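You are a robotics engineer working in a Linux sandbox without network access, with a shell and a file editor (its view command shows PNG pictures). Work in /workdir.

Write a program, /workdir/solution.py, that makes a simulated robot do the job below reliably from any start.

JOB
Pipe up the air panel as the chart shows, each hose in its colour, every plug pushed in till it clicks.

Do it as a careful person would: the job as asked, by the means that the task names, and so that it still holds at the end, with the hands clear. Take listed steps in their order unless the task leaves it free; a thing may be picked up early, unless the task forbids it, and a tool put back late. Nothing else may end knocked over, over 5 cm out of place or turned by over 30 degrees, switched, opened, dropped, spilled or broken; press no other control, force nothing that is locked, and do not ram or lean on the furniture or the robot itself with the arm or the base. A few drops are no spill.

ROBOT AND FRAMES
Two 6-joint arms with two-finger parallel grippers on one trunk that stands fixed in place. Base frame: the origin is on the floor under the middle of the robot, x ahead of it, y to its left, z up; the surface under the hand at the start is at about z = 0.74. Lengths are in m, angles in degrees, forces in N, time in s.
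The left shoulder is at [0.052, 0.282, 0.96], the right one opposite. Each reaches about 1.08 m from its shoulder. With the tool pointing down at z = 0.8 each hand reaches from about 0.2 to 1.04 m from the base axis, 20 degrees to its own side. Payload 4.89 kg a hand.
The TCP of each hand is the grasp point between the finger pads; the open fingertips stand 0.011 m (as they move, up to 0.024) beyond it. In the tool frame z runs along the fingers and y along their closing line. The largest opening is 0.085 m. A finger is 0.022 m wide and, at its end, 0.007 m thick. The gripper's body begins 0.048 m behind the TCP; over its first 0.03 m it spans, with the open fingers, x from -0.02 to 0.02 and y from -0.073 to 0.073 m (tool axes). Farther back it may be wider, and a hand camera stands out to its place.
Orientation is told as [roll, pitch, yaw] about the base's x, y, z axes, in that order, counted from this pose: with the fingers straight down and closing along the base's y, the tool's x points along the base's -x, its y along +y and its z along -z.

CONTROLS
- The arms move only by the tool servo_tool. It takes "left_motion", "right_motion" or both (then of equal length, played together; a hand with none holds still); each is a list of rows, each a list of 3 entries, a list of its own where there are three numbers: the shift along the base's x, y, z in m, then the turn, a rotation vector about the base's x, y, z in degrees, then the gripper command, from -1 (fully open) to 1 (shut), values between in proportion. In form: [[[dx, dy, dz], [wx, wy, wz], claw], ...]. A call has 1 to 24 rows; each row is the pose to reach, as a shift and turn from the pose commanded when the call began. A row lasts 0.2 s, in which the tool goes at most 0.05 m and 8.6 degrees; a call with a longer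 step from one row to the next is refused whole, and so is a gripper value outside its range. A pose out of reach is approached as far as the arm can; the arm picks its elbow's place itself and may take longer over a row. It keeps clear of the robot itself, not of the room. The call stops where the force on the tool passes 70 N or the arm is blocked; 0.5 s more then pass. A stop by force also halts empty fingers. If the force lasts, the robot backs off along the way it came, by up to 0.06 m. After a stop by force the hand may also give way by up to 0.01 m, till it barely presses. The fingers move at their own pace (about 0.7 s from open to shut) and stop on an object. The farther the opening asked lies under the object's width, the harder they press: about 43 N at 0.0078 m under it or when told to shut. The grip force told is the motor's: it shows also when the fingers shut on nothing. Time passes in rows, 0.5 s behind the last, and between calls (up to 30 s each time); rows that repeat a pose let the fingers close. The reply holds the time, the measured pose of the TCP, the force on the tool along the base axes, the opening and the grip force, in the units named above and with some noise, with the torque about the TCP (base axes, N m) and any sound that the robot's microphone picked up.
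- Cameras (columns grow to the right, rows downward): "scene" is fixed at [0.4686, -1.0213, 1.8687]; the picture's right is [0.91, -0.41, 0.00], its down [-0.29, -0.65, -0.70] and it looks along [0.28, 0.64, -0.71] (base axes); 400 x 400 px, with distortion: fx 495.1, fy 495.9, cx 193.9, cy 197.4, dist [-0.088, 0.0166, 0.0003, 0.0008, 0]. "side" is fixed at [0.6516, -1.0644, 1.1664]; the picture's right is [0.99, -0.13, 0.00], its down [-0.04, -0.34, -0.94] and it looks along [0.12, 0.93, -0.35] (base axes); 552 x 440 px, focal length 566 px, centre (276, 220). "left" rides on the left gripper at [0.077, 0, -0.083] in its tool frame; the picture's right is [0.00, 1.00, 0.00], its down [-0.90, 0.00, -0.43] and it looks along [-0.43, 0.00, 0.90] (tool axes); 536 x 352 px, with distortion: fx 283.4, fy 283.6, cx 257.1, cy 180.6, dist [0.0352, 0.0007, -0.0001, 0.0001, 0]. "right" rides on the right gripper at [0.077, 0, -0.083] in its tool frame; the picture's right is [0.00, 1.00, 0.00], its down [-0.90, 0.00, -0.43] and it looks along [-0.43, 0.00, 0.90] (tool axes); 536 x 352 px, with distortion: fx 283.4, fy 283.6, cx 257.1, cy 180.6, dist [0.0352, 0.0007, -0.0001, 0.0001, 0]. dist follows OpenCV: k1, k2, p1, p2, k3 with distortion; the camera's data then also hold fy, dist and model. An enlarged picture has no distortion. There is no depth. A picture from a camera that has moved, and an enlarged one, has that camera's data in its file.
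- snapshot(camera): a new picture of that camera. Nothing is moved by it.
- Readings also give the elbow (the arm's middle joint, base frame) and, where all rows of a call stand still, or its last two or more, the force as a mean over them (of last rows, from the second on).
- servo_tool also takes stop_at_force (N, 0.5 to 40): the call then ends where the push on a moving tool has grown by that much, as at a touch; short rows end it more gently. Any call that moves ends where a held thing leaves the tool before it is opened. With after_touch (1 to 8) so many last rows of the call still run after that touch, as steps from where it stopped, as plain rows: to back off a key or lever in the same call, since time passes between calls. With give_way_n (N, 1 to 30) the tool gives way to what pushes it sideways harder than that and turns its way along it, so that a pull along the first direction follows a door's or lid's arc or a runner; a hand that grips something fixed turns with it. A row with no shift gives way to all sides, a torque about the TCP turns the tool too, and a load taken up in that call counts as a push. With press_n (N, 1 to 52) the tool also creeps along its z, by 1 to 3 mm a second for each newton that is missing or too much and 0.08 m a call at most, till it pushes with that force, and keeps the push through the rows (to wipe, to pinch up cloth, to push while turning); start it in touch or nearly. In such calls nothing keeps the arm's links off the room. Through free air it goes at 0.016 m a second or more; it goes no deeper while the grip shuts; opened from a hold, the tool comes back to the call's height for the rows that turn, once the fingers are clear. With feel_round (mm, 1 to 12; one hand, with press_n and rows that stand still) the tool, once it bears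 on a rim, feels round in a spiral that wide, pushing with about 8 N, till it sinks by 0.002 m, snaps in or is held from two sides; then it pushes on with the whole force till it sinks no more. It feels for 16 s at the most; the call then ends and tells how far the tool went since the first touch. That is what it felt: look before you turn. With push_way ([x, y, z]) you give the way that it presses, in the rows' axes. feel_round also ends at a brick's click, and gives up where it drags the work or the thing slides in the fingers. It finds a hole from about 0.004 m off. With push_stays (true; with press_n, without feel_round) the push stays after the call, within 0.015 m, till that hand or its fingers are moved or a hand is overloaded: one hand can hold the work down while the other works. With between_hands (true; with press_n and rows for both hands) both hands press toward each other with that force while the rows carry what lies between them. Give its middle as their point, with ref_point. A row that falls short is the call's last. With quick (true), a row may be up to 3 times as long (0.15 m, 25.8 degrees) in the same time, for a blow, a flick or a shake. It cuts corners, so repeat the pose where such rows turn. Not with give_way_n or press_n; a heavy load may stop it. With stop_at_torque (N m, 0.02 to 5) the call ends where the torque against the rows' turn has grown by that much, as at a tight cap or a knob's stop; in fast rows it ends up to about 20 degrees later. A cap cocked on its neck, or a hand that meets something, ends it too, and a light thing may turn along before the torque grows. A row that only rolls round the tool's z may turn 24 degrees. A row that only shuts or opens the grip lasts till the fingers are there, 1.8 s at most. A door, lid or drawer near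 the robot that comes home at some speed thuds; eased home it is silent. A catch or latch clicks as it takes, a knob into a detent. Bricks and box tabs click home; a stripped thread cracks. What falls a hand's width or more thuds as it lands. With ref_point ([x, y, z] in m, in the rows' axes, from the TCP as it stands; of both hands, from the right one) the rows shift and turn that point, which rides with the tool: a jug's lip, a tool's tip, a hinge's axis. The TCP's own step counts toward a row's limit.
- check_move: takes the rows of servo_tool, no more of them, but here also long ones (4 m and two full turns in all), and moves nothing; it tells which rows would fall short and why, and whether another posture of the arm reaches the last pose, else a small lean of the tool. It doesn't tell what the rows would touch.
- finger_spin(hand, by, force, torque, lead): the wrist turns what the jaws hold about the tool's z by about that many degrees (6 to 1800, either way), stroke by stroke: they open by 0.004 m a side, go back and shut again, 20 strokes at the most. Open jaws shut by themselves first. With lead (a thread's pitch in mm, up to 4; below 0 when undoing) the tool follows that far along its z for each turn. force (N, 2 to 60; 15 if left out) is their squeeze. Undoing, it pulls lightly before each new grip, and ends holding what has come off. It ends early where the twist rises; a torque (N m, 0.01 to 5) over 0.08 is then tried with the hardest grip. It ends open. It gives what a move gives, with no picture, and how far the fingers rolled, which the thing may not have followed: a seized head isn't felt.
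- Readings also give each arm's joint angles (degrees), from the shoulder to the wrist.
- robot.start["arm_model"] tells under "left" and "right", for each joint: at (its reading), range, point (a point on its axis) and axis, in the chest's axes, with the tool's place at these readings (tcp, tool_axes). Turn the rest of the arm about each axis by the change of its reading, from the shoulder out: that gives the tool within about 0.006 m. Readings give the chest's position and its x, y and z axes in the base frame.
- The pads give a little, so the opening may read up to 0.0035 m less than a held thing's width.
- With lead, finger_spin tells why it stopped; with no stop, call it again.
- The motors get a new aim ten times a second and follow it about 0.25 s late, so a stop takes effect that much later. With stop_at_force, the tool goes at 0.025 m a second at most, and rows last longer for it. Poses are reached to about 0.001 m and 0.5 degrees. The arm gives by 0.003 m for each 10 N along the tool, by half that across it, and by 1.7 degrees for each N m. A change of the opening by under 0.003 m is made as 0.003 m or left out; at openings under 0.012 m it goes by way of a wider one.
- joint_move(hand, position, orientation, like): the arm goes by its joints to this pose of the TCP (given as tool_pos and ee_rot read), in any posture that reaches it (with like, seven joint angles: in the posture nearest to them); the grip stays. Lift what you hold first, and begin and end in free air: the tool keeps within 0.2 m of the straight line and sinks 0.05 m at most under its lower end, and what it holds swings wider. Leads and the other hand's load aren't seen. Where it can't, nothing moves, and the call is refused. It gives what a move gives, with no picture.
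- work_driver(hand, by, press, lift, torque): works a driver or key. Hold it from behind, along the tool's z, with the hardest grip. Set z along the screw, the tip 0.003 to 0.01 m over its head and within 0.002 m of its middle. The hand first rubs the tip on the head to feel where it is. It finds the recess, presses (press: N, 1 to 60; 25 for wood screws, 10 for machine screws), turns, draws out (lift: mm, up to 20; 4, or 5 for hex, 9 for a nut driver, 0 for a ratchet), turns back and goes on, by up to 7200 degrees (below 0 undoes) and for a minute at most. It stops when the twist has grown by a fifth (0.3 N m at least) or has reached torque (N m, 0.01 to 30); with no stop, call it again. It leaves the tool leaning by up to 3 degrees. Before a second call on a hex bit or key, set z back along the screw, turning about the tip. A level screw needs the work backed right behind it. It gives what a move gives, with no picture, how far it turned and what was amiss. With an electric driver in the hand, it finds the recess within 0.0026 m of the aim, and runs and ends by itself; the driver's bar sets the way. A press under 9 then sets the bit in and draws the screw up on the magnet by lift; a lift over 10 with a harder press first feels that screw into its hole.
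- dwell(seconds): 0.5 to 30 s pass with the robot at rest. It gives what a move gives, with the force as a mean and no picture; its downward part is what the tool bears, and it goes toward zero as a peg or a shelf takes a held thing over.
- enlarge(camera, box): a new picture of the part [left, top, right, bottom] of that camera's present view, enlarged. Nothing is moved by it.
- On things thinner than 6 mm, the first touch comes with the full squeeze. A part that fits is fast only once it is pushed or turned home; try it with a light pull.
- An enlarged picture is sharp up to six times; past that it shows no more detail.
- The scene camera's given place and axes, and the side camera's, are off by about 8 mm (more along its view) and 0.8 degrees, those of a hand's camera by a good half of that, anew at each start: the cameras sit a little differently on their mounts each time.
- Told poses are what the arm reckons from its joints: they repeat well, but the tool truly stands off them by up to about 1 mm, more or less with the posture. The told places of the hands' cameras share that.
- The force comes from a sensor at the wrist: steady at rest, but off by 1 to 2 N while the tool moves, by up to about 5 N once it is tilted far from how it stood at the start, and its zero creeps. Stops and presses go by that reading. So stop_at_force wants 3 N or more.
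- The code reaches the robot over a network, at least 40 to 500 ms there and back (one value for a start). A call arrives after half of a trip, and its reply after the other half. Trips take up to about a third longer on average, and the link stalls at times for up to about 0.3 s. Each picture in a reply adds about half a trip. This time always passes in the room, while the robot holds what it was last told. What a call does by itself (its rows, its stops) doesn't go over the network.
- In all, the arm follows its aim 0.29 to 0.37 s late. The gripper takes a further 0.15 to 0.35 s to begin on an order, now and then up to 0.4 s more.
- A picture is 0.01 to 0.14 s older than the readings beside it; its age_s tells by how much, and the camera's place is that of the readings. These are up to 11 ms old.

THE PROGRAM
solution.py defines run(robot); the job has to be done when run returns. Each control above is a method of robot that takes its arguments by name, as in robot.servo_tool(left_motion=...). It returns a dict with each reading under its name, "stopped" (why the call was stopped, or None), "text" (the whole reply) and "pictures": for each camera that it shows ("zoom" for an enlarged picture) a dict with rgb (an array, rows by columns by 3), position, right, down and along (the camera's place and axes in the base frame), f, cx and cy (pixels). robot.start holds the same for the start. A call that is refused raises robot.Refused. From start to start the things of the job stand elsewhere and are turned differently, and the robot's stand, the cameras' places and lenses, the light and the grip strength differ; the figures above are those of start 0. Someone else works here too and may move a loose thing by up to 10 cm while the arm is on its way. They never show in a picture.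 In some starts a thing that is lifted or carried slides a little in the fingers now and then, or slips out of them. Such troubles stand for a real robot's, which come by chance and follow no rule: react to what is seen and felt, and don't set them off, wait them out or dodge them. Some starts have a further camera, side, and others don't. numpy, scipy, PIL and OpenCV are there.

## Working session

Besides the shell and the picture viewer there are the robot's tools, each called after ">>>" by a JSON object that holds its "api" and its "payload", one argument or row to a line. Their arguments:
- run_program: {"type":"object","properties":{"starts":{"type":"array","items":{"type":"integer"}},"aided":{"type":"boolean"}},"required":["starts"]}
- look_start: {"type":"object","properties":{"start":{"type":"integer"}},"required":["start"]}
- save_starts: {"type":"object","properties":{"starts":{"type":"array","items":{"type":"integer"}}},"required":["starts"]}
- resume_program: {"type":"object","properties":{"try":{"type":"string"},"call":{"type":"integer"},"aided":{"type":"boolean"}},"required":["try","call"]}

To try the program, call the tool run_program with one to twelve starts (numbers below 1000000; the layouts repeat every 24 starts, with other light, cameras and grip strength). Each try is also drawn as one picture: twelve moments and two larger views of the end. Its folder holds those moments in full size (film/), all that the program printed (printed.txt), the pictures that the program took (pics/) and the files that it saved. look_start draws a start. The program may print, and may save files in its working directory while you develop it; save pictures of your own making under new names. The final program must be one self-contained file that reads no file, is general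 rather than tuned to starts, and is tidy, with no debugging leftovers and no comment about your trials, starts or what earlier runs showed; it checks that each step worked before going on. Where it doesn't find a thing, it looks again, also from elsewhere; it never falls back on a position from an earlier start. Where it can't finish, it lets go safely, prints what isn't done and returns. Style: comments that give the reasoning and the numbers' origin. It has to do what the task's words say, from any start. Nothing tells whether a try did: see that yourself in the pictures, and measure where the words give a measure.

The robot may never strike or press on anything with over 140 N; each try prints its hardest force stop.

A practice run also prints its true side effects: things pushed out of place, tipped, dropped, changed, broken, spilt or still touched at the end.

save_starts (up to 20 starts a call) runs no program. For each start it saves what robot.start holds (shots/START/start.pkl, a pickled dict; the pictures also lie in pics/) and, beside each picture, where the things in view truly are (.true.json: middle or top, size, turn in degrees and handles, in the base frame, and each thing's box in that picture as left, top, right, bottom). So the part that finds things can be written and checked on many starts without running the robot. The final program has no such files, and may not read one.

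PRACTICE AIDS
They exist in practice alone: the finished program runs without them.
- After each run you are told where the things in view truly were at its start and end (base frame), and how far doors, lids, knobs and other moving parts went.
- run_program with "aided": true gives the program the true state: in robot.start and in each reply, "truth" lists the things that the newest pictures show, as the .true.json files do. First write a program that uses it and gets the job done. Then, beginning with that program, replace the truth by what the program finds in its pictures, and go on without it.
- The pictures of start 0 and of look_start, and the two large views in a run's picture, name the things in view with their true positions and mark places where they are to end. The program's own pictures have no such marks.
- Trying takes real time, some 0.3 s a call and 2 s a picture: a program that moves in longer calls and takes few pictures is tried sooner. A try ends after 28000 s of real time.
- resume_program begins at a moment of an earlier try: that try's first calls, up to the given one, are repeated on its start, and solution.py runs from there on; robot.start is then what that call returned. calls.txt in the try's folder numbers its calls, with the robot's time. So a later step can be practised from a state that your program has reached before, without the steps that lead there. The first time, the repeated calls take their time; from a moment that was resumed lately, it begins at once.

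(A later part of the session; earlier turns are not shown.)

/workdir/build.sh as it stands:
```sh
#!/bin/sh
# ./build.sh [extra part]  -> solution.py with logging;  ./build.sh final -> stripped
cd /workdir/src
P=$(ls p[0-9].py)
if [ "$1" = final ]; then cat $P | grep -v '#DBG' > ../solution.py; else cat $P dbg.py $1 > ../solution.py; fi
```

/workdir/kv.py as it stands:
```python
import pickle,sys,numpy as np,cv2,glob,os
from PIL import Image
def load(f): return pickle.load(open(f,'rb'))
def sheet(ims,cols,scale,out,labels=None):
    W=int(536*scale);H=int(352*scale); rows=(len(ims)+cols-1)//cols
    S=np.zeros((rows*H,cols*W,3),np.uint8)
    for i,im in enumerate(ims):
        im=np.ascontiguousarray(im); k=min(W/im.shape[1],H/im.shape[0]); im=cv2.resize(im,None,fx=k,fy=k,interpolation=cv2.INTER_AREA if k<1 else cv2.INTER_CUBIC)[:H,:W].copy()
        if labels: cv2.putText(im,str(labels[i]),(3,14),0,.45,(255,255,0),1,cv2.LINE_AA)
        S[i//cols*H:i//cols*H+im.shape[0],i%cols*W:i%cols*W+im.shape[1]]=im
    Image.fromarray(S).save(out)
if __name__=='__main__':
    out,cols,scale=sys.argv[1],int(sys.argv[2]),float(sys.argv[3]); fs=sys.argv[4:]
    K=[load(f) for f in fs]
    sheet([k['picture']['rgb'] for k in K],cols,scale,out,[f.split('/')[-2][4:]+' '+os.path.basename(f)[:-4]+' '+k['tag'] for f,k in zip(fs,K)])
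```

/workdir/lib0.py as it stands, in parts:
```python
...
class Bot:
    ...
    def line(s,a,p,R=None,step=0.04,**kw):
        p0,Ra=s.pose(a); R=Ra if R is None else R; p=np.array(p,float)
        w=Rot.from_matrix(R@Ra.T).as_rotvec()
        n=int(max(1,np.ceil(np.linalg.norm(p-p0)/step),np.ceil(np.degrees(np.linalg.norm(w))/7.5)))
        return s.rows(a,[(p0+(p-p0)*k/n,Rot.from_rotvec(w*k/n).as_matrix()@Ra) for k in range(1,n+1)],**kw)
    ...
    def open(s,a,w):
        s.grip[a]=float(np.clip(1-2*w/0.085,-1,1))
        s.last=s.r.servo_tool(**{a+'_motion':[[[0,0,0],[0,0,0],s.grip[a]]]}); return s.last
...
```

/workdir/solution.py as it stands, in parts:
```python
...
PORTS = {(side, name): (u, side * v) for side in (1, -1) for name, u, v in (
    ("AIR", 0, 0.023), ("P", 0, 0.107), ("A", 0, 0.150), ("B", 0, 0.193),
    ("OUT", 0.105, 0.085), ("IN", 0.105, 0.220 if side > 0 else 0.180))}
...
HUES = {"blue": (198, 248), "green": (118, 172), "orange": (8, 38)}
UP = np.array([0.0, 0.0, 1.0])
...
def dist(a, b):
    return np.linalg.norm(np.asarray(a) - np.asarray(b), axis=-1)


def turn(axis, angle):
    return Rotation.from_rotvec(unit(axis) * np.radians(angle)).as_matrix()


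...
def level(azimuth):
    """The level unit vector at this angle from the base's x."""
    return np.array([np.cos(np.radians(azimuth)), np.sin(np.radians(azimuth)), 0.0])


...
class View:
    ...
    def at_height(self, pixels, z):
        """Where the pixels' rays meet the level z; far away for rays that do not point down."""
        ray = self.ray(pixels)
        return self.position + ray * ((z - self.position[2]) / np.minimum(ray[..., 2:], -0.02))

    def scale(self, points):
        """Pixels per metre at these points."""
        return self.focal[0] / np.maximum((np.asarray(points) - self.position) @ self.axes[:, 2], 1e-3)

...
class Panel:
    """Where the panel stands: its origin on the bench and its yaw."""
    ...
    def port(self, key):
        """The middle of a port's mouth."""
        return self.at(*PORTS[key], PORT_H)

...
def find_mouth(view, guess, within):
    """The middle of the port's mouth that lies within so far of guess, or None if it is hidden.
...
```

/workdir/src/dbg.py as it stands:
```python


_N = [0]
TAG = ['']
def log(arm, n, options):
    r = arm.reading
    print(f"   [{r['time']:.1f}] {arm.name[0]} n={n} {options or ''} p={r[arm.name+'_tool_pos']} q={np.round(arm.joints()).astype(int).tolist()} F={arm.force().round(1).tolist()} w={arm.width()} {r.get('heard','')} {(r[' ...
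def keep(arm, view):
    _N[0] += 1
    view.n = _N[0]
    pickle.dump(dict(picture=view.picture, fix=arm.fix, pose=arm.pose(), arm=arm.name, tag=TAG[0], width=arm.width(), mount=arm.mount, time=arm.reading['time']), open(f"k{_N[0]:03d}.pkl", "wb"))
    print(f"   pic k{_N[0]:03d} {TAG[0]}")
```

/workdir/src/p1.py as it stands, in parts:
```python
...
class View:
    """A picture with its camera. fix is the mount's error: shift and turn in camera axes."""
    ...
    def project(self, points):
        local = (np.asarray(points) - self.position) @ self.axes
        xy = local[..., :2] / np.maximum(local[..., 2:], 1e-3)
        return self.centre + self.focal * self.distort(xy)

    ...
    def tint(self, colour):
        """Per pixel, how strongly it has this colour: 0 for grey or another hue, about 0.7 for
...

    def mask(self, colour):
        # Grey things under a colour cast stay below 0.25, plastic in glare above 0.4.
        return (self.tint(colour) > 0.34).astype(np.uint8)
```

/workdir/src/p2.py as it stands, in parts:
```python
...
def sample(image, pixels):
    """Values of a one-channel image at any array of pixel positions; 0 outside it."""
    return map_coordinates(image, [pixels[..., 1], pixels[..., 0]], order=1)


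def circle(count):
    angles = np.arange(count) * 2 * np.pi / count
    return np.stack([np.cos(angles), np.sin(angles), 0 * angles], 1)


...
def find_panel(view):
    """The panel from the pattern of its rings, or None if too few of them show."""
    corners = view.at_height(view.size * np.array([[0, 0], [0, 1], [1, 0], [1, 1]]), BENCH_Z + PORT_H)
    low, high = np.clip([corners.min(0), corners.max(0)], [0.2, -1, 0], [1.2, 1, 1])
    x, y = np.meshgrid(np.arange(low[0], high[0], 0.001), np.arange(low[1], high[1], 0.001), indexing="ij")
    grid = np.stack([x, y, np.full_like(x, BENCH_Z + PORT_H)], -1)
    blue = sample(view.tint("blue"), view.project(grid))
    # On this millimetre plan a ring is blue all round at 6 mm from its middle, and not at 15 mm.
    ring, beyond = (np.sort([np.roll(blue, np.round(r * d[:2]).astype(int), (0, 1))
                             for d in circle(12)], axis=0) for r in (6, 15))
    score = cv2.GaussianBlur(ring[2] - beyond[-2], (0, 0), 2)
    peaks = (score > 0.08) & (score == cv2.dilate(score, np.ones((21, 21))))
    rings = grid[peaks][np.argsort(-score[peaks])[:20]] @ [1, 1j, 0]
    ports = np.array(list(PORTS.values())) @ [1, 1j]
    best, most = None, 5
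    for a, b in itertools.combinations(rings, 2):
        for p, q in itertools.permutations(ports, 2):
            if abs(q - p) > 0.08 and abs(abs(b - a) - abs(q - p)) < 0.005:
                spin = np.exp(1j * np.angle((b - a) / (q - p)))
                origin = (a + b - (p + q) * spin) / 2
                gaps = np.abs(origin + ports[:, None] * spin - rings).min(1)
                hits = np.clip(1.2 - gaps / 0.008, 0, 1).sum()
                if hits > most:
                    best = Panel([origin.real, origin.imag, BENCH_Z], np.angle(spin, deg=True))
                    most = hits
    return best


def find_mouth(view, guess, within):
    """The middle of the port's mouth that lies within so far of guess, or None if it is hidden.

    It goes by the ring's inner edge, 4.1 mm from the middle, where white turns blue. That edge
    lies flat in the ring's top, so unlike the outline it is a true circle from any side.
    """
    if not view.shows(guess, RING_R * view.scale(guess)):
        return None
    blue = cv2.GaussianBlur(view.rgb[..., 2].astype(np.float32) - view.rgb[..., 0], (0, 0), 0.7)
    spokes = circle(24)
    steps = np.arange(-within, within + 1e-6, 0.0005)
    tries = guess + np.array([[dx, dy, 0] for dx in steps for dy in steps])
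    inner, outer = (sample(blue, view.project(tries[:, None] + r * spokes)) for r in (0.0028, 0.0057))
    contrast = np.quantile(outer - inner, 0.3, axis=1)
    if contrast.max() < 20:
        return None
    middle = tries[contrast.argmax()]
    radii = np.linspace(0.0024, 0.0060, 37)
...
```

View /workdir/tmp/m.png

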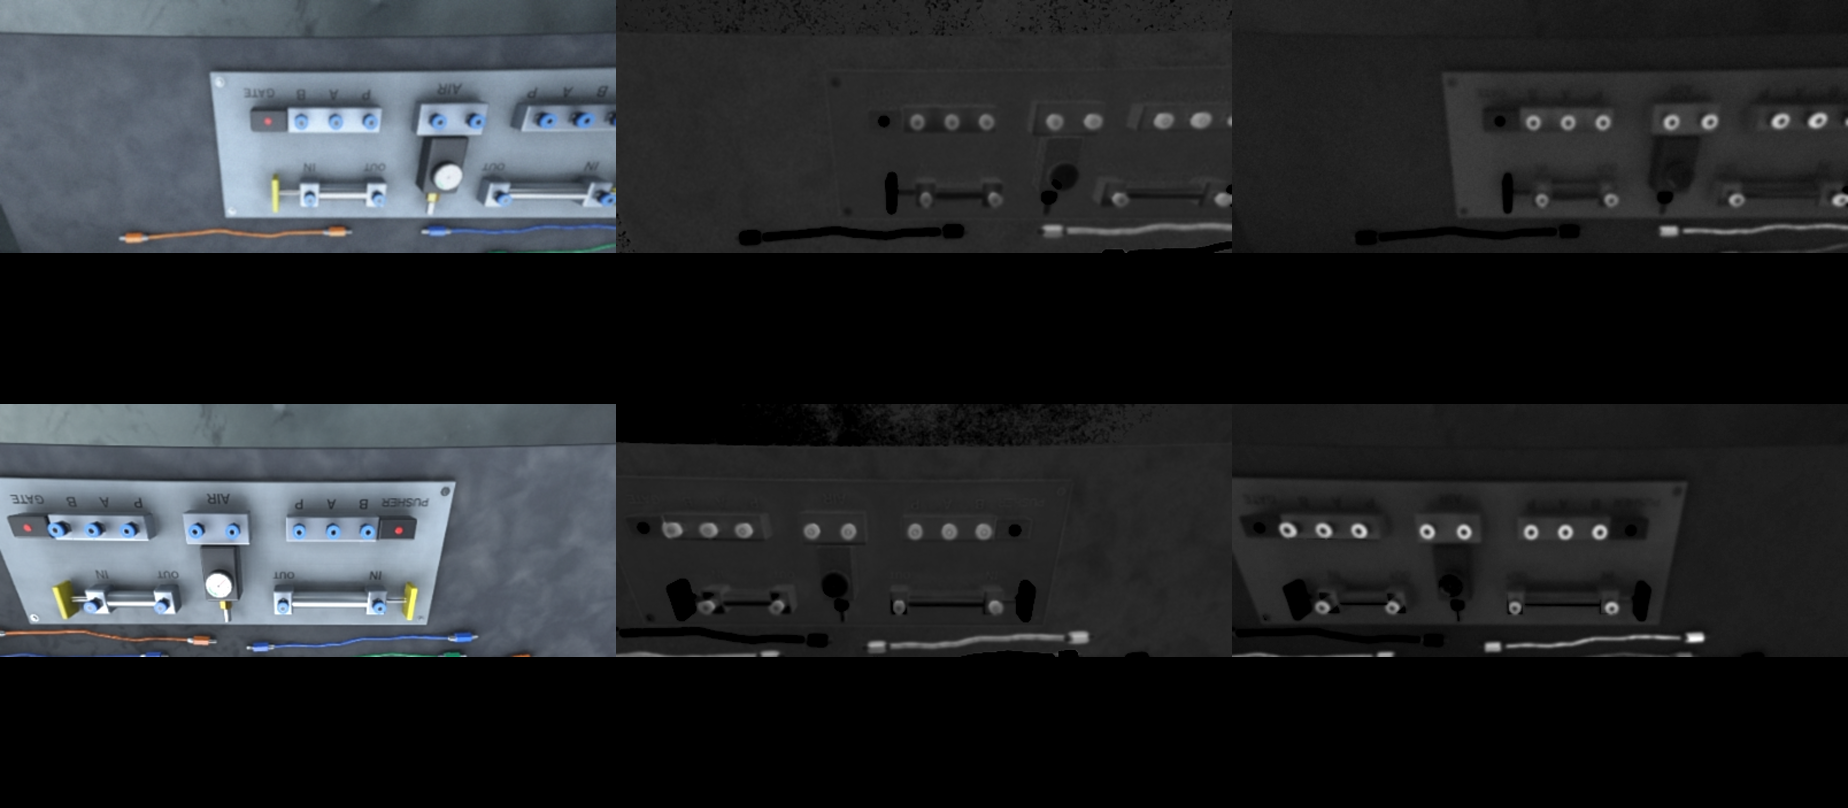

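```bash
cd /workdir; python3 - <<'E'
s=open('src/p2.py').read()
s=s.replace('''    blue = sample(view.tint("blue"), view.project(grid))
''','''    blue = sample(view.blueness(), view.project(grid))
''')
s=s.replace('''    ring, beyond = (np.sort([np.roll(blue, np.round(r * d[:2]).astype(int), (0, 1))
                             for d in circle(12)], axis=0) for r in (6, 15))
    score = cv2.GaussianBlur(ring[2] - beyond[-2], (0, 0), 2)
    peaks = (score > 0.08) &''','''    ring, beyond = (np.sort([np.roll(blue, np.round(r * d[:2]).astype(int), (0, 1))
                             for d in circle(12)], axis=0) for r in (5, 15))
    score = cv2.GaussianBlur(ring[2] - beyond[-2], (0, 0), 1.5)
    peaks = (score > 12) &''').replace("at 6 mm from its middle","at 5 mm from its middle")
a=s.index("            if abs(q - p) > 0.08"); b=s.index("                origin = (a + b")
s=s[:a]+'''            # The uncalibrated camera may misjudge sizes by 5 %; the panel faces the robot.
            spin = (b - a) / (q - p)
            if abs(q - p) > 0.08 and abs(abs(spin) - 1) < 0.06 and spin.real > 0.5:
'''+s[b:]
s=s.replace('''    blue = cv2.GaussianBlur(view.rgb[..., 2].astype(np.float32) - view.rgb[..., 0], (0, 0), 0.7)
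''','''    blue = view.blueness()
''')
open('src/p2.py','w').write(s)
s=open('src/p1.py').read()
s=s.replace('''    def mask(self, colour):''','''    def blueness(self):
        return cv2.GaussianBlur(self.rgb[..., 2].astype(np.float32) - self.rgb[..., 0], (0, 0), 0.7)

    def mask(self, colour):''')
open('src/p1.py','w').write(s)
E
./build.sh; python3 t4.py; cat > t5.py <<'E'
from solution import *
from kv import *
np.set_printoptions(precision=3,suppress=True,linewidth=160)
for n in range(24):
    s=load(f'shots/{n}/start.pkl'); o=[]
    for c in ('right','left'):
        P=find_panel(View(s['pictures'][c])); o.append(None if P is None else (P.origin[:2].round(3).tolist(),round(P.yaw,1)))
    print(n,o)
E
python3 t5.py
```

```text
start1 r [12, 6, 7, 5] [-1.64 -1.39  5.17 13.99  3.43  1.77] [714.86 -49.12 739.82] 0.07 miss 0.18 | zoom only [ 0.73 -0.58  0.35] 0.07 1.1
start1 l [12, 7, 7, 5] [ 3.47  3.78  4.85 11.38  5.33  0.08] [715.49 -48.54 739.75] 0.2 miss 0.1 | zoom only [ 0.25 -0.65 -0.04] 0.05 1.0
start10 r [9, 4, 6, 4] [-0.36 -3.61 -8.16 -4.63  2.2   7.53] [664.77   0.03 739.14] -0.1 miss 0.17 | zoom only [ 1.02 -0.06  0.62] 0.14 0.8
start10 l [11, 6, 7, 6] [ -3.15   0.52 -13.33   1.38  -3.14   0.9 ] [665.43  -1.12 740.2 ] -0.05 miss 0.33 | zoom only [0.41 0.64 0.58] 0.18 1.1
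start14 r [9, 5, 6, 4] [  1.59  -2.5   -1.18 -12.72  -7.54  -0.74] [716.4    1.35 739.83] -0.18 miss 0.23 | zoom only [ 0.26  1.48 -0.09] 0.08 0.8
start14 l [12, 9, 7, 5] [ 4.82 -1.02 -2.82 -1.7   6.83  8.2 ] [716.29  -0.11 741.06] -0.05 miss 0.15 | zoom only [-0.77  0.72  0.36] 0.09 1.0
start17 r [12, 6, 8, 6] [ 0.76  2.53  7.96 -4.01  0.45  0.78] [ 664.89 -100.15  739.69] 0.14 miss 0.09 | zoom only [-0.49  0.39  0.11] 0.08 1.1
start17 l [8, 6, 5, 5] [-0.78 -8.13  2.38  1.67 -1.91  2.07] [ 664.58 -101.02  739.95] 0.05 miss 0.11 | zoom only [-0.51 -0.06  0.3 ] 0.06 0.9
start2 r [12, 4, 7, 5] [ 1.63 -1.57 -4.62  3.49 -1.22  3.6 ] [666.81 -49.44 739.41] -0.23 miss 0.17 | zoom only [ 0.1  -1.11  0.26] 0.03 0.9
start2 l [12, 6, 7, 5] [2.46 1.84 7.95 5.01 5.9  0.6 ] [667.09 -50.26 740.99] 0.04 miss 0.1 | zoom only [-0.28 -0.38  0.1 ] 0.07 1.0
start21 r [9, 8, 8, 5] [-1.42 -0.55  3.35  8.31  6.09  6.65] [ 716.92 -150.21  739.85] -0.38 miss 0.12 | zoom only [-0.11 -0.04  0.25] 0.04 0.9
start21 l [7, 6, 7, 5] [-2.92  3.05 -5.29 -5.64  2.37 -0.94] [ 714.4  -150.15  740.44] -0.38 miss 0.11 | zoom only [-0.03 -0.4   0.07] 0.07 0.8
start5 r [7, 4, 6, 4] [-0.68  0.68 -8.89 -6.73  2.88 -1.25] [715.24   0.93 738.97] 0.02 miss 0.11 | zoom only [0.68 0.16 0.09] 0.12 0.8
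start5 l [11, 7, 7, 5] [ 2.34 -4.32 -6.34 -6.63 -6.01  3.08] [715.37   0.85 740.44] -0.21 miss 0.1 | zoom only [-0.04 -0.29  0.21] 0.14 0.9
start6 r [12, 7, 7, 6] [-1.59 -0.71 -8.22 -3.88 -3.08 -1.67] [715.58 -98.98 739.61] -0.22 miss 0.11 | zoom only [-0.4   0.75  0.18] 0.12 0.9
start6 l [9, 7, 7, 5] [  3.98  -1.05 -16.18  -3.96  -3.69  -2.46] [715.6  -99.95 740.67] -0.12 miss 0.07 | zoom only [-0.6   0.46  0.18] 0.04 1.0
(-1, 'AIR') 33 [-0.    0.05] [0.1  0.29]
(-1, 'P') 33 [-0.  0.] [0.11 0.24]
(-1, 'A') 28 [ 0.02 -0.05] [0.12 0.24]
(-1, 'B') 23 [ 0.01 -0.06] [0.14 0.19]
(-1, 'OUT') 31 [ 0.01 -0.37] [0.22 2.19]
(-1, 'IN') 20 [ 0.07 -0.09] [0.42 3.87]
(1, 'AIR') 31 [-0.02  0.01] [0.13 0.23]
(1, 'P') 24 [0.02 0.05] [0.13 0.19]
(1, 'A') 17 [0.01 0.02] [0.09 0.09]
(1, 'B') 10 [0.   0.04] [0.1  0.07]
(1, 'OUT') 28 [0.05 0.04] [0.14 0.14]
(1, 'IN') 9 [0.02 0.02] [0.16 0.05]
0 [([0.663, -0.107], np.float64(-0.0)), None]
1 [([0.725, -0.046], np.float64(0.3)), None]
2 [([0.67, -0.055], np.float64(0.2)), ([0.668, -0.065], np.float64(0.0))]
3 [([0.713, -0.103], np.float64(0.1)), ([0.71, -0.1], np.float64(0.0))]
4 [([0.67, -0.151], np.float64(-0.1)), None]
5 [([0.709, -0.004], np.float64(-0.1)), None]
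6 [([0.712, -0.104], np.float64(-0.4)), None]
7 [([0.718, 0.005], np.float64(-0.1)), None]
8 [([0.709, -0.102], np.float64(-0.2)), ([0.711, -0.095], np.float64(0.2))]
9 [([0.716, -0.148], np.float64(-0.2)), None]
10 [([0.667, -0.01], np.float64(0.5)), ([0.664, 0.019], np.float64(-0.4))]
11 [([0.669, -0.098], np.float64(-0.5)), None]
12 [([0.658, -0.098], np.float64(-0.0)), None]
13 [([0.659, -0.112], np.float64(0.3)), None]
14 [None, ([0.72, -0.006], np.float64(0.3))]
15 [([0.664, -0.105], np.float64(-0.3)), None]
16 [([0.666, -0.101], np.float64(-0.7)), ([0.659, -0.084], np.float64(0.0))]
17 [([0.659, -0.098], np.float64(0.2)), None]
18 [([0.711, -0.153], np.float64(0.0)), None]
19 [([0.668, -0.151], np.float64(-0.2)), ([0.67, -0.158], np.float64(0.3))]
20 [([0.707, -0.056], np.float64(-0.3)), None]
21 [([0.721, -0.152], np.float64(0.3)), None]
22 [([0.711, -0.056], np.float64(-0.2)), None]
23 [([0.723, -0.051], np.float64(0.3)), None]
```

```bash
cd /workdir; cat > t5.py <<'E'
from solution import *
from kv import *
np.set_printoptions(precision=2,suppress=True,linewidth=160)
C=load('tmp/cal010.pkl'); ims=[]
for d in sorted(glob.glob('runs/010_*')):
    K=[load(f) for f in sorted(glob.glob(d+'/k*.pkl'))]
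    for arm in ('right','left'):
        fix,o,yaw=C[d,arm]; P=Panel(o,yaw); S=[]
        for i,k in enumerate(K):
            if k['arm']==arm and k['tag'] in ('cal','over','hose'):
                v=View(k['picture'],fix); r=[]
                for key in PORTS:
                    m=find_mouth(v,P.port(key),.003)
                    if m is not None: S.append((k['picture'],key,v.project(m))); r.append((m-P.port(key))[:2]*1000)
                    m=find_mouth(View(k['picture']),P.port(key),.012)
                    if m is not None and dist(v.at_height(View(k['picture']).project(m),m[2]),P.port(key))>.002: print('outlier',d,i,key,(m-P.port(key))*1000)
                if d.endswith('t10') and r: print(arm,i,k['tag'],len(r),np.mean(r,0),np.std(r,0))
        def res(x):
            Q=Panel(x[6:9],x[9]); out=[]
            for pic,key,px in S:
                v=View(pic,x[:6]); v.focal=v.focal*(1+x[10]); out.append((v.project(Q.port(key))-px)/v.scale(Q.port(key))/.0003)
            return np.concatenate([np.ravel(out),x[:3]/.01,x[3:6]/.009])
        x=least_squares(res,np.r_[fix,o,yaw,0],loss='soft_l1',f_scale=2,x_scale=[.001]*9+[.1,.001]).x
        print(d[9:],arm,'f%',round(x[10]*100,2),(x[:6]-fix)*1000,x[6:9]*1000)
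        k=[k for k in K if k['arm']==arm][0]; v=View(k['picture'],fix); p,R=k['pose']
        big=cv2.resize(v.rgb,None,fx=4,fy=4,interpolation=cv2.INTER_CUBIC); row=[]
        for s in (-1,1):
            pts=v.project(p+np.array([[.011,s*k['width']/2,.0107],[-.011,s*k['width']/2,.0107],[.011,s*k['width']/2,.0107-.0375]])@R.T)
            for q in pts: cv2.circle(big,tuple(((q+.5)*4-.5).round().astype(int)),3,(255,0,0),-1)
            c=(pts.mean(0)*4).astype(int); row.append(big[c[1]-176:c[1]+176,c[0]-134:c[0]+134])
        ims.append(np.hstack(row))
sheet(ims,4,.8,'tmp/m.png')
E
python3 t5.py
```

```text
outlier runs/010_start1 3 (-1, 'IN') [12.2  12.19  0.  ]
start1 right f% -1.14 [ 0.6  -0.44  3.62 -1.17 -1.82  0.11] [714.88 -49.17 739.91]
start1 left f% -0.32 [ 0.17 -0.33  1.25 -0.69 -1.68  4.15] [715.23 -48.58 739.7 ]
right 0 over 10 [-0.08  0.  ] [0.13 0.11]
right 3 cal 5 [-0.14 -0.22] [0.07 0.15]
right 4 cal 6 [0.05 0.27] [0.12 0.25]
right 5 cal 4 [ 0.15 -0.06] [0.11 0.11]
start10 right f% -0.24 [ 0.19 -0.02  0.64 -0.22 -0.82  0.93] [664.97   0.03 739.28]
left 9 over 11 [-0.17 -0.01] [0.16 0.24]
left 10 cal 7 [-0.18  0.28] [0.11 0.25]
left 11 cal 7 [ 0.12 -0.5 ] [0.2  0.24]
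left 12 cal 6 [0.25 0.07] [0.14 0.13]
start10 left f% -0.53 [-0.05 -0.12  1.42 -0.67  1.03 -2.96] [665.38  -1.2  740.51]
start14 right f% 0.32 [-0.26  0.02 -0.9   0.2   1.71 -3.22] [715.7    1.39 739.72]
start14 left f% -0.07 [-0.07  0.22  0.04  0.51  0.54 -1.17] [716.27  -0.08 741.21]
start17 right f% -0.12 [ 0.02 -0.04  0.3  -0.2   0.   -0.34] [ 664.85 -100.18  739.72]
start17 left f% -0.21 [ 0.03 -0.05  0.57 -0.18 -0.52  1.81] [ 664.37 -100.91  740.03]
start2 right f% -0.52 [ 0.16 -0.21  1.48 -0.75 -0.23 -1.3 ] [666.6  -49.51 739.49]
start2 left f% -0.24 [-0.02 -0.12  0.71 -0.41 -0.01  0.52] [667.06 -50.21 741.06]
start21 right f% -0.12 [-0.16  0.01  0.3  -0.    1.32 -3.18] [ 716.74 -150.22  739.87]
start21 left f% -0.23 [-0.28  0.06  0.59 -0.02  2.02 -4.06] [ 715.07 -150.12  740.59]
outlier runs/010_start5 3 (-1, 'IN') [3.92 7.77 0.  ]
start5 right f% 0.82 [-0.13  0.51 -2.94  1.31  0.05  1.15] [715.5    1.01 738.94]
start5 left f% -0.28 [-0.11 -0.09  0.98 -0.23  1.13 -3.12] [715.33   0.84 740.49]
start6 right f% 0.32 [-0.22  0.58 -1.11  1.62  1.32 -2.37] [715.28 -98.98 739.65]
start6 left f% 0.11 [-0.18  0.3  -0.61  0.65  0.88 -0.98] [715.74 -99.86 740.82]
```

View /workdir/tmp/m.png

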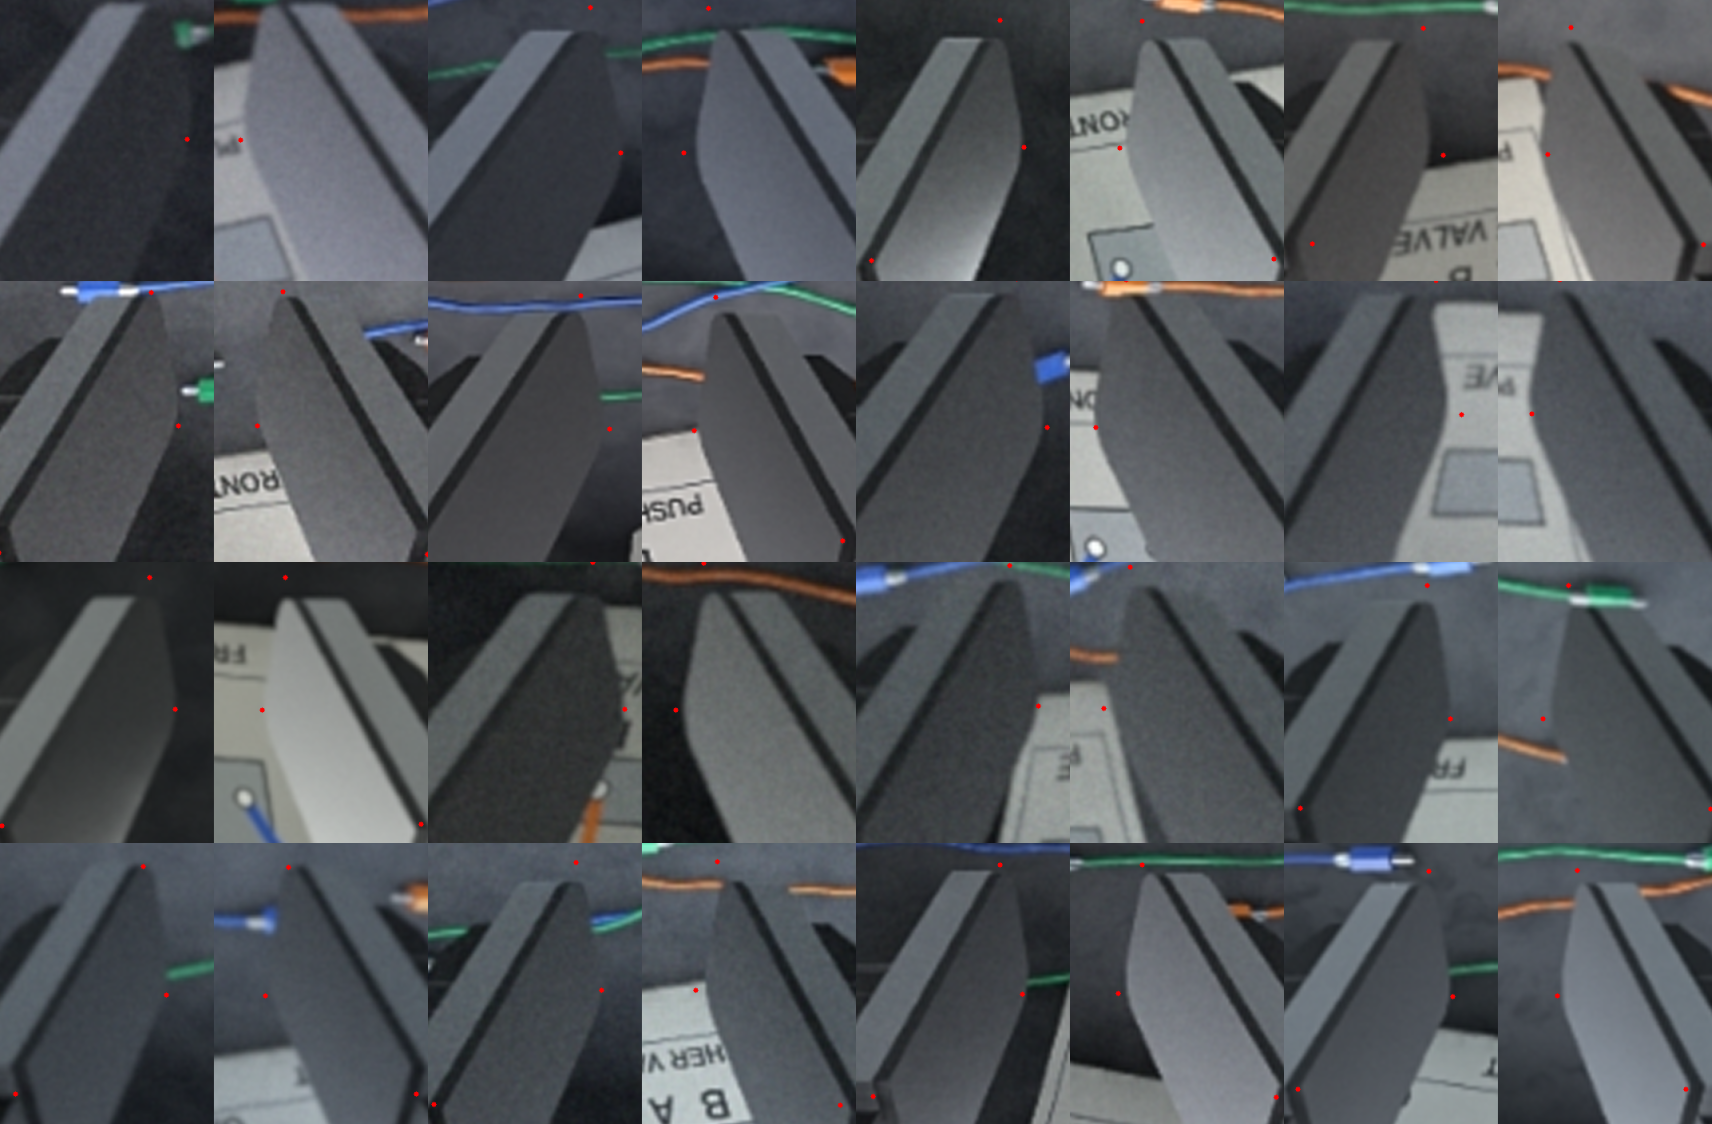

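```bash
cd /workdir; cat > t5.py <<'E'
from solution import *
from kv import *
np.set_printoptions(precision=4,suppress=True,linewidth=160)
C=load('tmp/cal010.pkl'); d='runs/010_start21'
v=View(load(d+'/k002.pkl')['picture'],C[d,'right'][0])
cor=(np.array([(7,86),(618,65),(628,507),(15,519)])+.5)/1.7-.5
dots=(np.array([(111,225),(155,224),(200,222),(288,219),(337,218),(426,215),(471,214),(517,213),(127,382),(226,380),(405,375),(549,371)])+.5)/1.7-.5
keys=[(-1,'B'),(-1,'A'),(-1,'P'),(-1,'AIR'),(1,'AIR'),(1,'P'),(1,'A'),(1,'B'),(-1,'IN'),(-1,'OUT'),(1,'OUT'),(1,'IN')]
uv=np.array([PORTS[k] for k in keys])
def pts(x):
    o=np.array([x[0],x[1],.74]); a=level(x[2]+90); up=level(x[2])*np.sin(np.radians(x[3]))+UP*np.cos(np.radians(x[3])); W,H=x[4:6]
    return np.vstack([[o-a*W/2,o+a*W/2,o+a*W/2+up*H,o-a*W/2+up*H],o+np.outer(uv[:,1]*x[6]+x[9],a)+np.outer(uv[:,0]*x[7]+x[8],up)])
s=least_squares(lambda x:(v.project(pts(x))-np.vstack([cor,dots])).ravel(),[1.1,-.2,0,25,.4,.3,.7,1,.1,0],x_scale='jac')
print(s.x,s.fun.round(1))
E
python3 t5.py
```

```text
[ 1.0504 -0.1994  1.8993 29.7236  0.4247  0.3029  0.7312  1.0453  0.0994 -0.0003] [-0.  -0.2 -0.2  0.2  0.2 -0.4  0.   0.4 -0.4 -0.2  0.1 -0.3  0.1  0.   0.1  0.3 -0.2  0.  -0.4  0.3 -0.   0.1 -0.2 -0.2  0.   0.   0.3 -0.3  0.4 -0.   0.1
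  0.2]
```

```bash
cd /workdir; cat >> src/p2.py <<'E'


# ---------------------------------------------------------------------------------------------
# Reading the chart
# ---------------------------------------------------------------------------------------------

class Chart:
    """Where the chart stands: the middle of its lower edge and its yaw.

    It is an A3 board that leans back, and shows the panel from above with the front edge down.
    """
    WIDTH, HEIGHT, LEAN = 0.424, 0.303, 30
    # Each port's dot on the board: off it, to the left of the middle, up from the lower edge.
    DOTS = np.array([[0, 0.731 * v, 0.099 + 1.045 * u] for u, v in PORTS.values()])

    def __init__(self, origin, yaw):
        self.origin, self.yaw = np.array(origin, float), yaw
        self.axes = turn(UP, yaw) @ turn([0, 1, 0], self.LEAN)

    def at(self, points):
        return self.origin + np.asarray(points) @ self.axes.T

    def outline(self):
        half = self.WIDTH / 2
        return self.at([[0, -half, 0], [0, half, 0], [0, half, self.HEIGHT], [0, -half, self.HEIGHT]])


def coloured_lines(view):
    """Each thin coloured stroke in the picture: its colour and the pixels of its two ends."""
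    lines = []
    for colour in HUES:
        # Taking off the local ground keeps a colour cast on the paper from counting.
        stroke = cv2.morphologyEx(view.tint(colour), cv2.MORPH_TOPHAT, np.ones((17, 17))) > 0.17
        for contour in cv2.findContours(stroke.astype(np.uint8), cv2.RETR_EXTERNAL, cv2.CHAIN_APPROX_NONE)[0]:
            hull = cv2.convexHull(contour)[:, 0].astype(float)
            spans = dist(hull[:, None], hull)
            if spans.max() > 0.035 * view.focal[0] and cv2.contourArea(contour) > 8:
                lines.append((colour, hull[list(np.unravel_index(spans.argmax(), spans.shape))]))
    return lines


def read_chart(view, bench):
    """The chart and its list of (colour, port, port); None unless every port has its line."""
    lines = coloured_lines(view)
    if len(lines) < len(PORTS) // 2:
        return None
    ends = np.concatenate([pixels for _, pixels in lines])
    canvas = np.ones(view.rgb.shape[:2], np.uint8)
    canvas[ends[:, 1].astype(int), ends[:, 0].astype(int)] = 0
    nearness = np.clip(1 - cv2.distanceTransform(canvas, cv2.DIST_L2, 3) / (0.035 * view.focal[0]), 0, 1)
    places = np.array([[x, y, bench] for x in np.arange(0.8, 1.45, 0.012) for y in np.arange(-0.6, 0.6, 0.012)])
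    guesses = []
    for yaw in range(-45, 46, 5):
        score = sample(nearness, view.project(places[:, None] + Chart([0, 0, 0], yaw).at(Chart.DOTS))).sum(1)
        guesses.append((score.max(), *places[score.argmax(), :2], yaw))

    def misses(x):
        """From each dot to each end of a line, in m on the board."""
        dots = Chart([x[0], x[1], bench], x[2]).at(Chart.DOTS)
        return (view.project(dots)[:, None] - ends) / view.scale(dots)[:, None, None]

    def residuals(x):
        offsets = misses(x)
        return offsets[np.arange(len(offsets)), np.linalg.norm(offsets, axis=2).argmin(1)].ravel()

    x = least_squares(residuals, max(guesses)[1:], loss="soft_l1", f_scale=0.004, x_scale=[0.01, 0.01, 3]).x
    gaps = np.linalg.norm(misses(x), axis=2).T.reshape(len(lines), 2, -1)
    keys = list(PORTS)
    # Dots are 31 mm apart at the least, so an end within 13 mm of one is beyond doubt.
    wiring = [(colour, *(keys[k] for k in gap.argmin(1)))
              for (colour, _), gap in zip(lines, gaps) if gap.min(1).max() < 0.013]
    if sorted(key for _, *pair in wiring for key in pair) != sorted(keys):
        return None
    return Chart([x[0], x[1], bench], x[2]), wiring
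E
./build.sh; cat > t5.py <<'E'
from solution import *
from kv import *
import time
np.set_printoptions(precision=3,suppress=True,linewidth=160)
C=load('tmp/cal010.pkl'); ims=[]; CH={}
for d in sorted(glob.glob('runs/010_*')):
    for n in ('k002','k003'):
        v=View(load(f'{d}/{n}.pkl')['picture'],C[d,'right'][0]); t=time.time()
        r=read_chart(v,.74); im=v.rgb.copy()
        for c,e in coloured_lines(v):
            for q in e: cv2.circle(im,tuple(q.astype(int)),3,(255,0,255),1)
        if r: cv2.polylines(im,[v.project(r[0].outline()).round().astype(np.int32)],True,(255,255,0)); CH[d]=(r[0].origin,r[0].yaw)
        print(d[9:],n,r and (r[0].origin,round(r[0].yaw,1),' '.join(sorted(c[0]+''.join(sorted(f'{s:+}{n}' for s,n in p)) for c,*p in r[1]))),round(time.time()-t,1)); ims.append(im)
sheet(ims,4,.8,'tmp/m.png'); pickle.dump(CH,open('tmp/chart010.pkl','wb'))
E
python3 t5.py
```

```text
start1 k002 (array([ 1.089, -0.183,  0.74 ]), np.float64(17.8), 'b+1AIR+1P b-1AIR-1P g+1A+1OUT g-1A-1OUT o+1B+1IN o-1B-1IN') 0.2
start1 k003 (array([ 1.09 , -0.183,  0.74 ]), np.float64(17.9), 'b+1AIR+1P b-1AIR-1P g+1A+1OUT g-1A-1OUT o+1B+1IN o-1B-1IN') 0.2
start10 k002 (array([ 1.022, -0.019,  0.74 ]), np.float64(11.0), 'b+1AIR+1P b-1AIR-1P g+1A+1OUT g-1A-1OUT o+1B+1IN o-1B-1IN') 0.2
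start10 k003 (array([ 1.021, -0.021,  0.74 ]), np.float64(11.7), 'b+1AIR+1P b-1AIR-1P g+1A+1OUT g-1A-1OUT o+1B+1IN o-1B-1IN') 0.2
start14 k002 (array([ 1.102, -0.004,  0.74 ]), np.float64(12.8), 'b+1AIR+1P b-1AIR-1P g+1A+1OUT g-1A-1OUT o+1B+1IN o-1B-1IN') 0.2
start14 k003 (array([ 1.101, -0.004,  0.74 ]), np.float64(13.0), 'b+1AIR+1P b-1AIR-1P g+1A+1OUT g-1A-1OUT o+1B+1IN o-1B-1IN') 0.2
start17 k002 (array([1.019, 0.007, 0.74 ]), np.float64(-1.1), 'b+1AIR+1P b-1AIR-1P g+1A+1OUT g-1A-1OUT o+1B+1IN o-1B-1IN') 0.2
start17 k003 (array([1.018, 0.007, 0.74 ]), np.float64(-1.2), 'b+1AIR+1P b-1AIR-1P g+1A+1OUT g-1A-1OUT o+1B+1IN o-1B-1IN') 0.2
start2 k002 (array([ 0.991, -0.057,  0.74 ]), np.float64(-5.6), 'b+1AIR+1P b-1AIR-1P g+1A+1OUT g-1A-1OUT o+1B+1IN o-1B-1IN') 0.2
start2 k003 (array([ 0.991, -0.058,  0.74 ]), np.float64(-5.4), 'b+1AIR+1P b-1AIR-1P g+1A+1OUT g-1A-1OUT o+1B+1IN o-1B-1IN') 0.2
start21 k002 (array([ 1.055, -0.201,  0.74 ]), np.float64(1.9), 'b+1AIR+1P b-1AIR-1P g+1A+1OUT g-1A-1OUT o+1B+1IN o-1B-1IN') 0.2
start21 k003 (array([ 1.056, -0.201,  0.74 ]), np.float64(1.6), 'b+1AIR+1P b-1AIR-1P g+1A+1OUT g-1A-1OUT o+1B+1IN o-1B-1IN') 0.2
start5 k002 (array([1.095, 0.042, 0.74 ]), np.float64(12.6), 'b+1AIR+1P b-1AIR-1P g+1A+1OUT g-1A-1OUT o+1B+1IN o-1B-1IN') 0.2
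start5 k003 (array([1.096, 0.042, 0.74 ]), np.float64(12.9), 'b+1AIR+1P b-1AIR-1P g+1A+1OUT g-1A-1OUT o+1B+1IN o-1B-1IN') 0.2
start6 k002 (array([ 1.088, -0.152,  0.74 ]), np.float64(-12.8), 'b+1AIR+1P b-1AIR-1P g+1A+1OUT g-1A-1OUT o+1B+1IN o-1B-1IN') 0.2
start6 k003 (array([ 1.09 , -0.153,  0.74 ]), np.float64(-13.0), 'b+1AIR+1P b-1AIR-1P g+1A+1OUT g-1A-1OUT o+1B+1IN o-1B-1IN') 0.2
```

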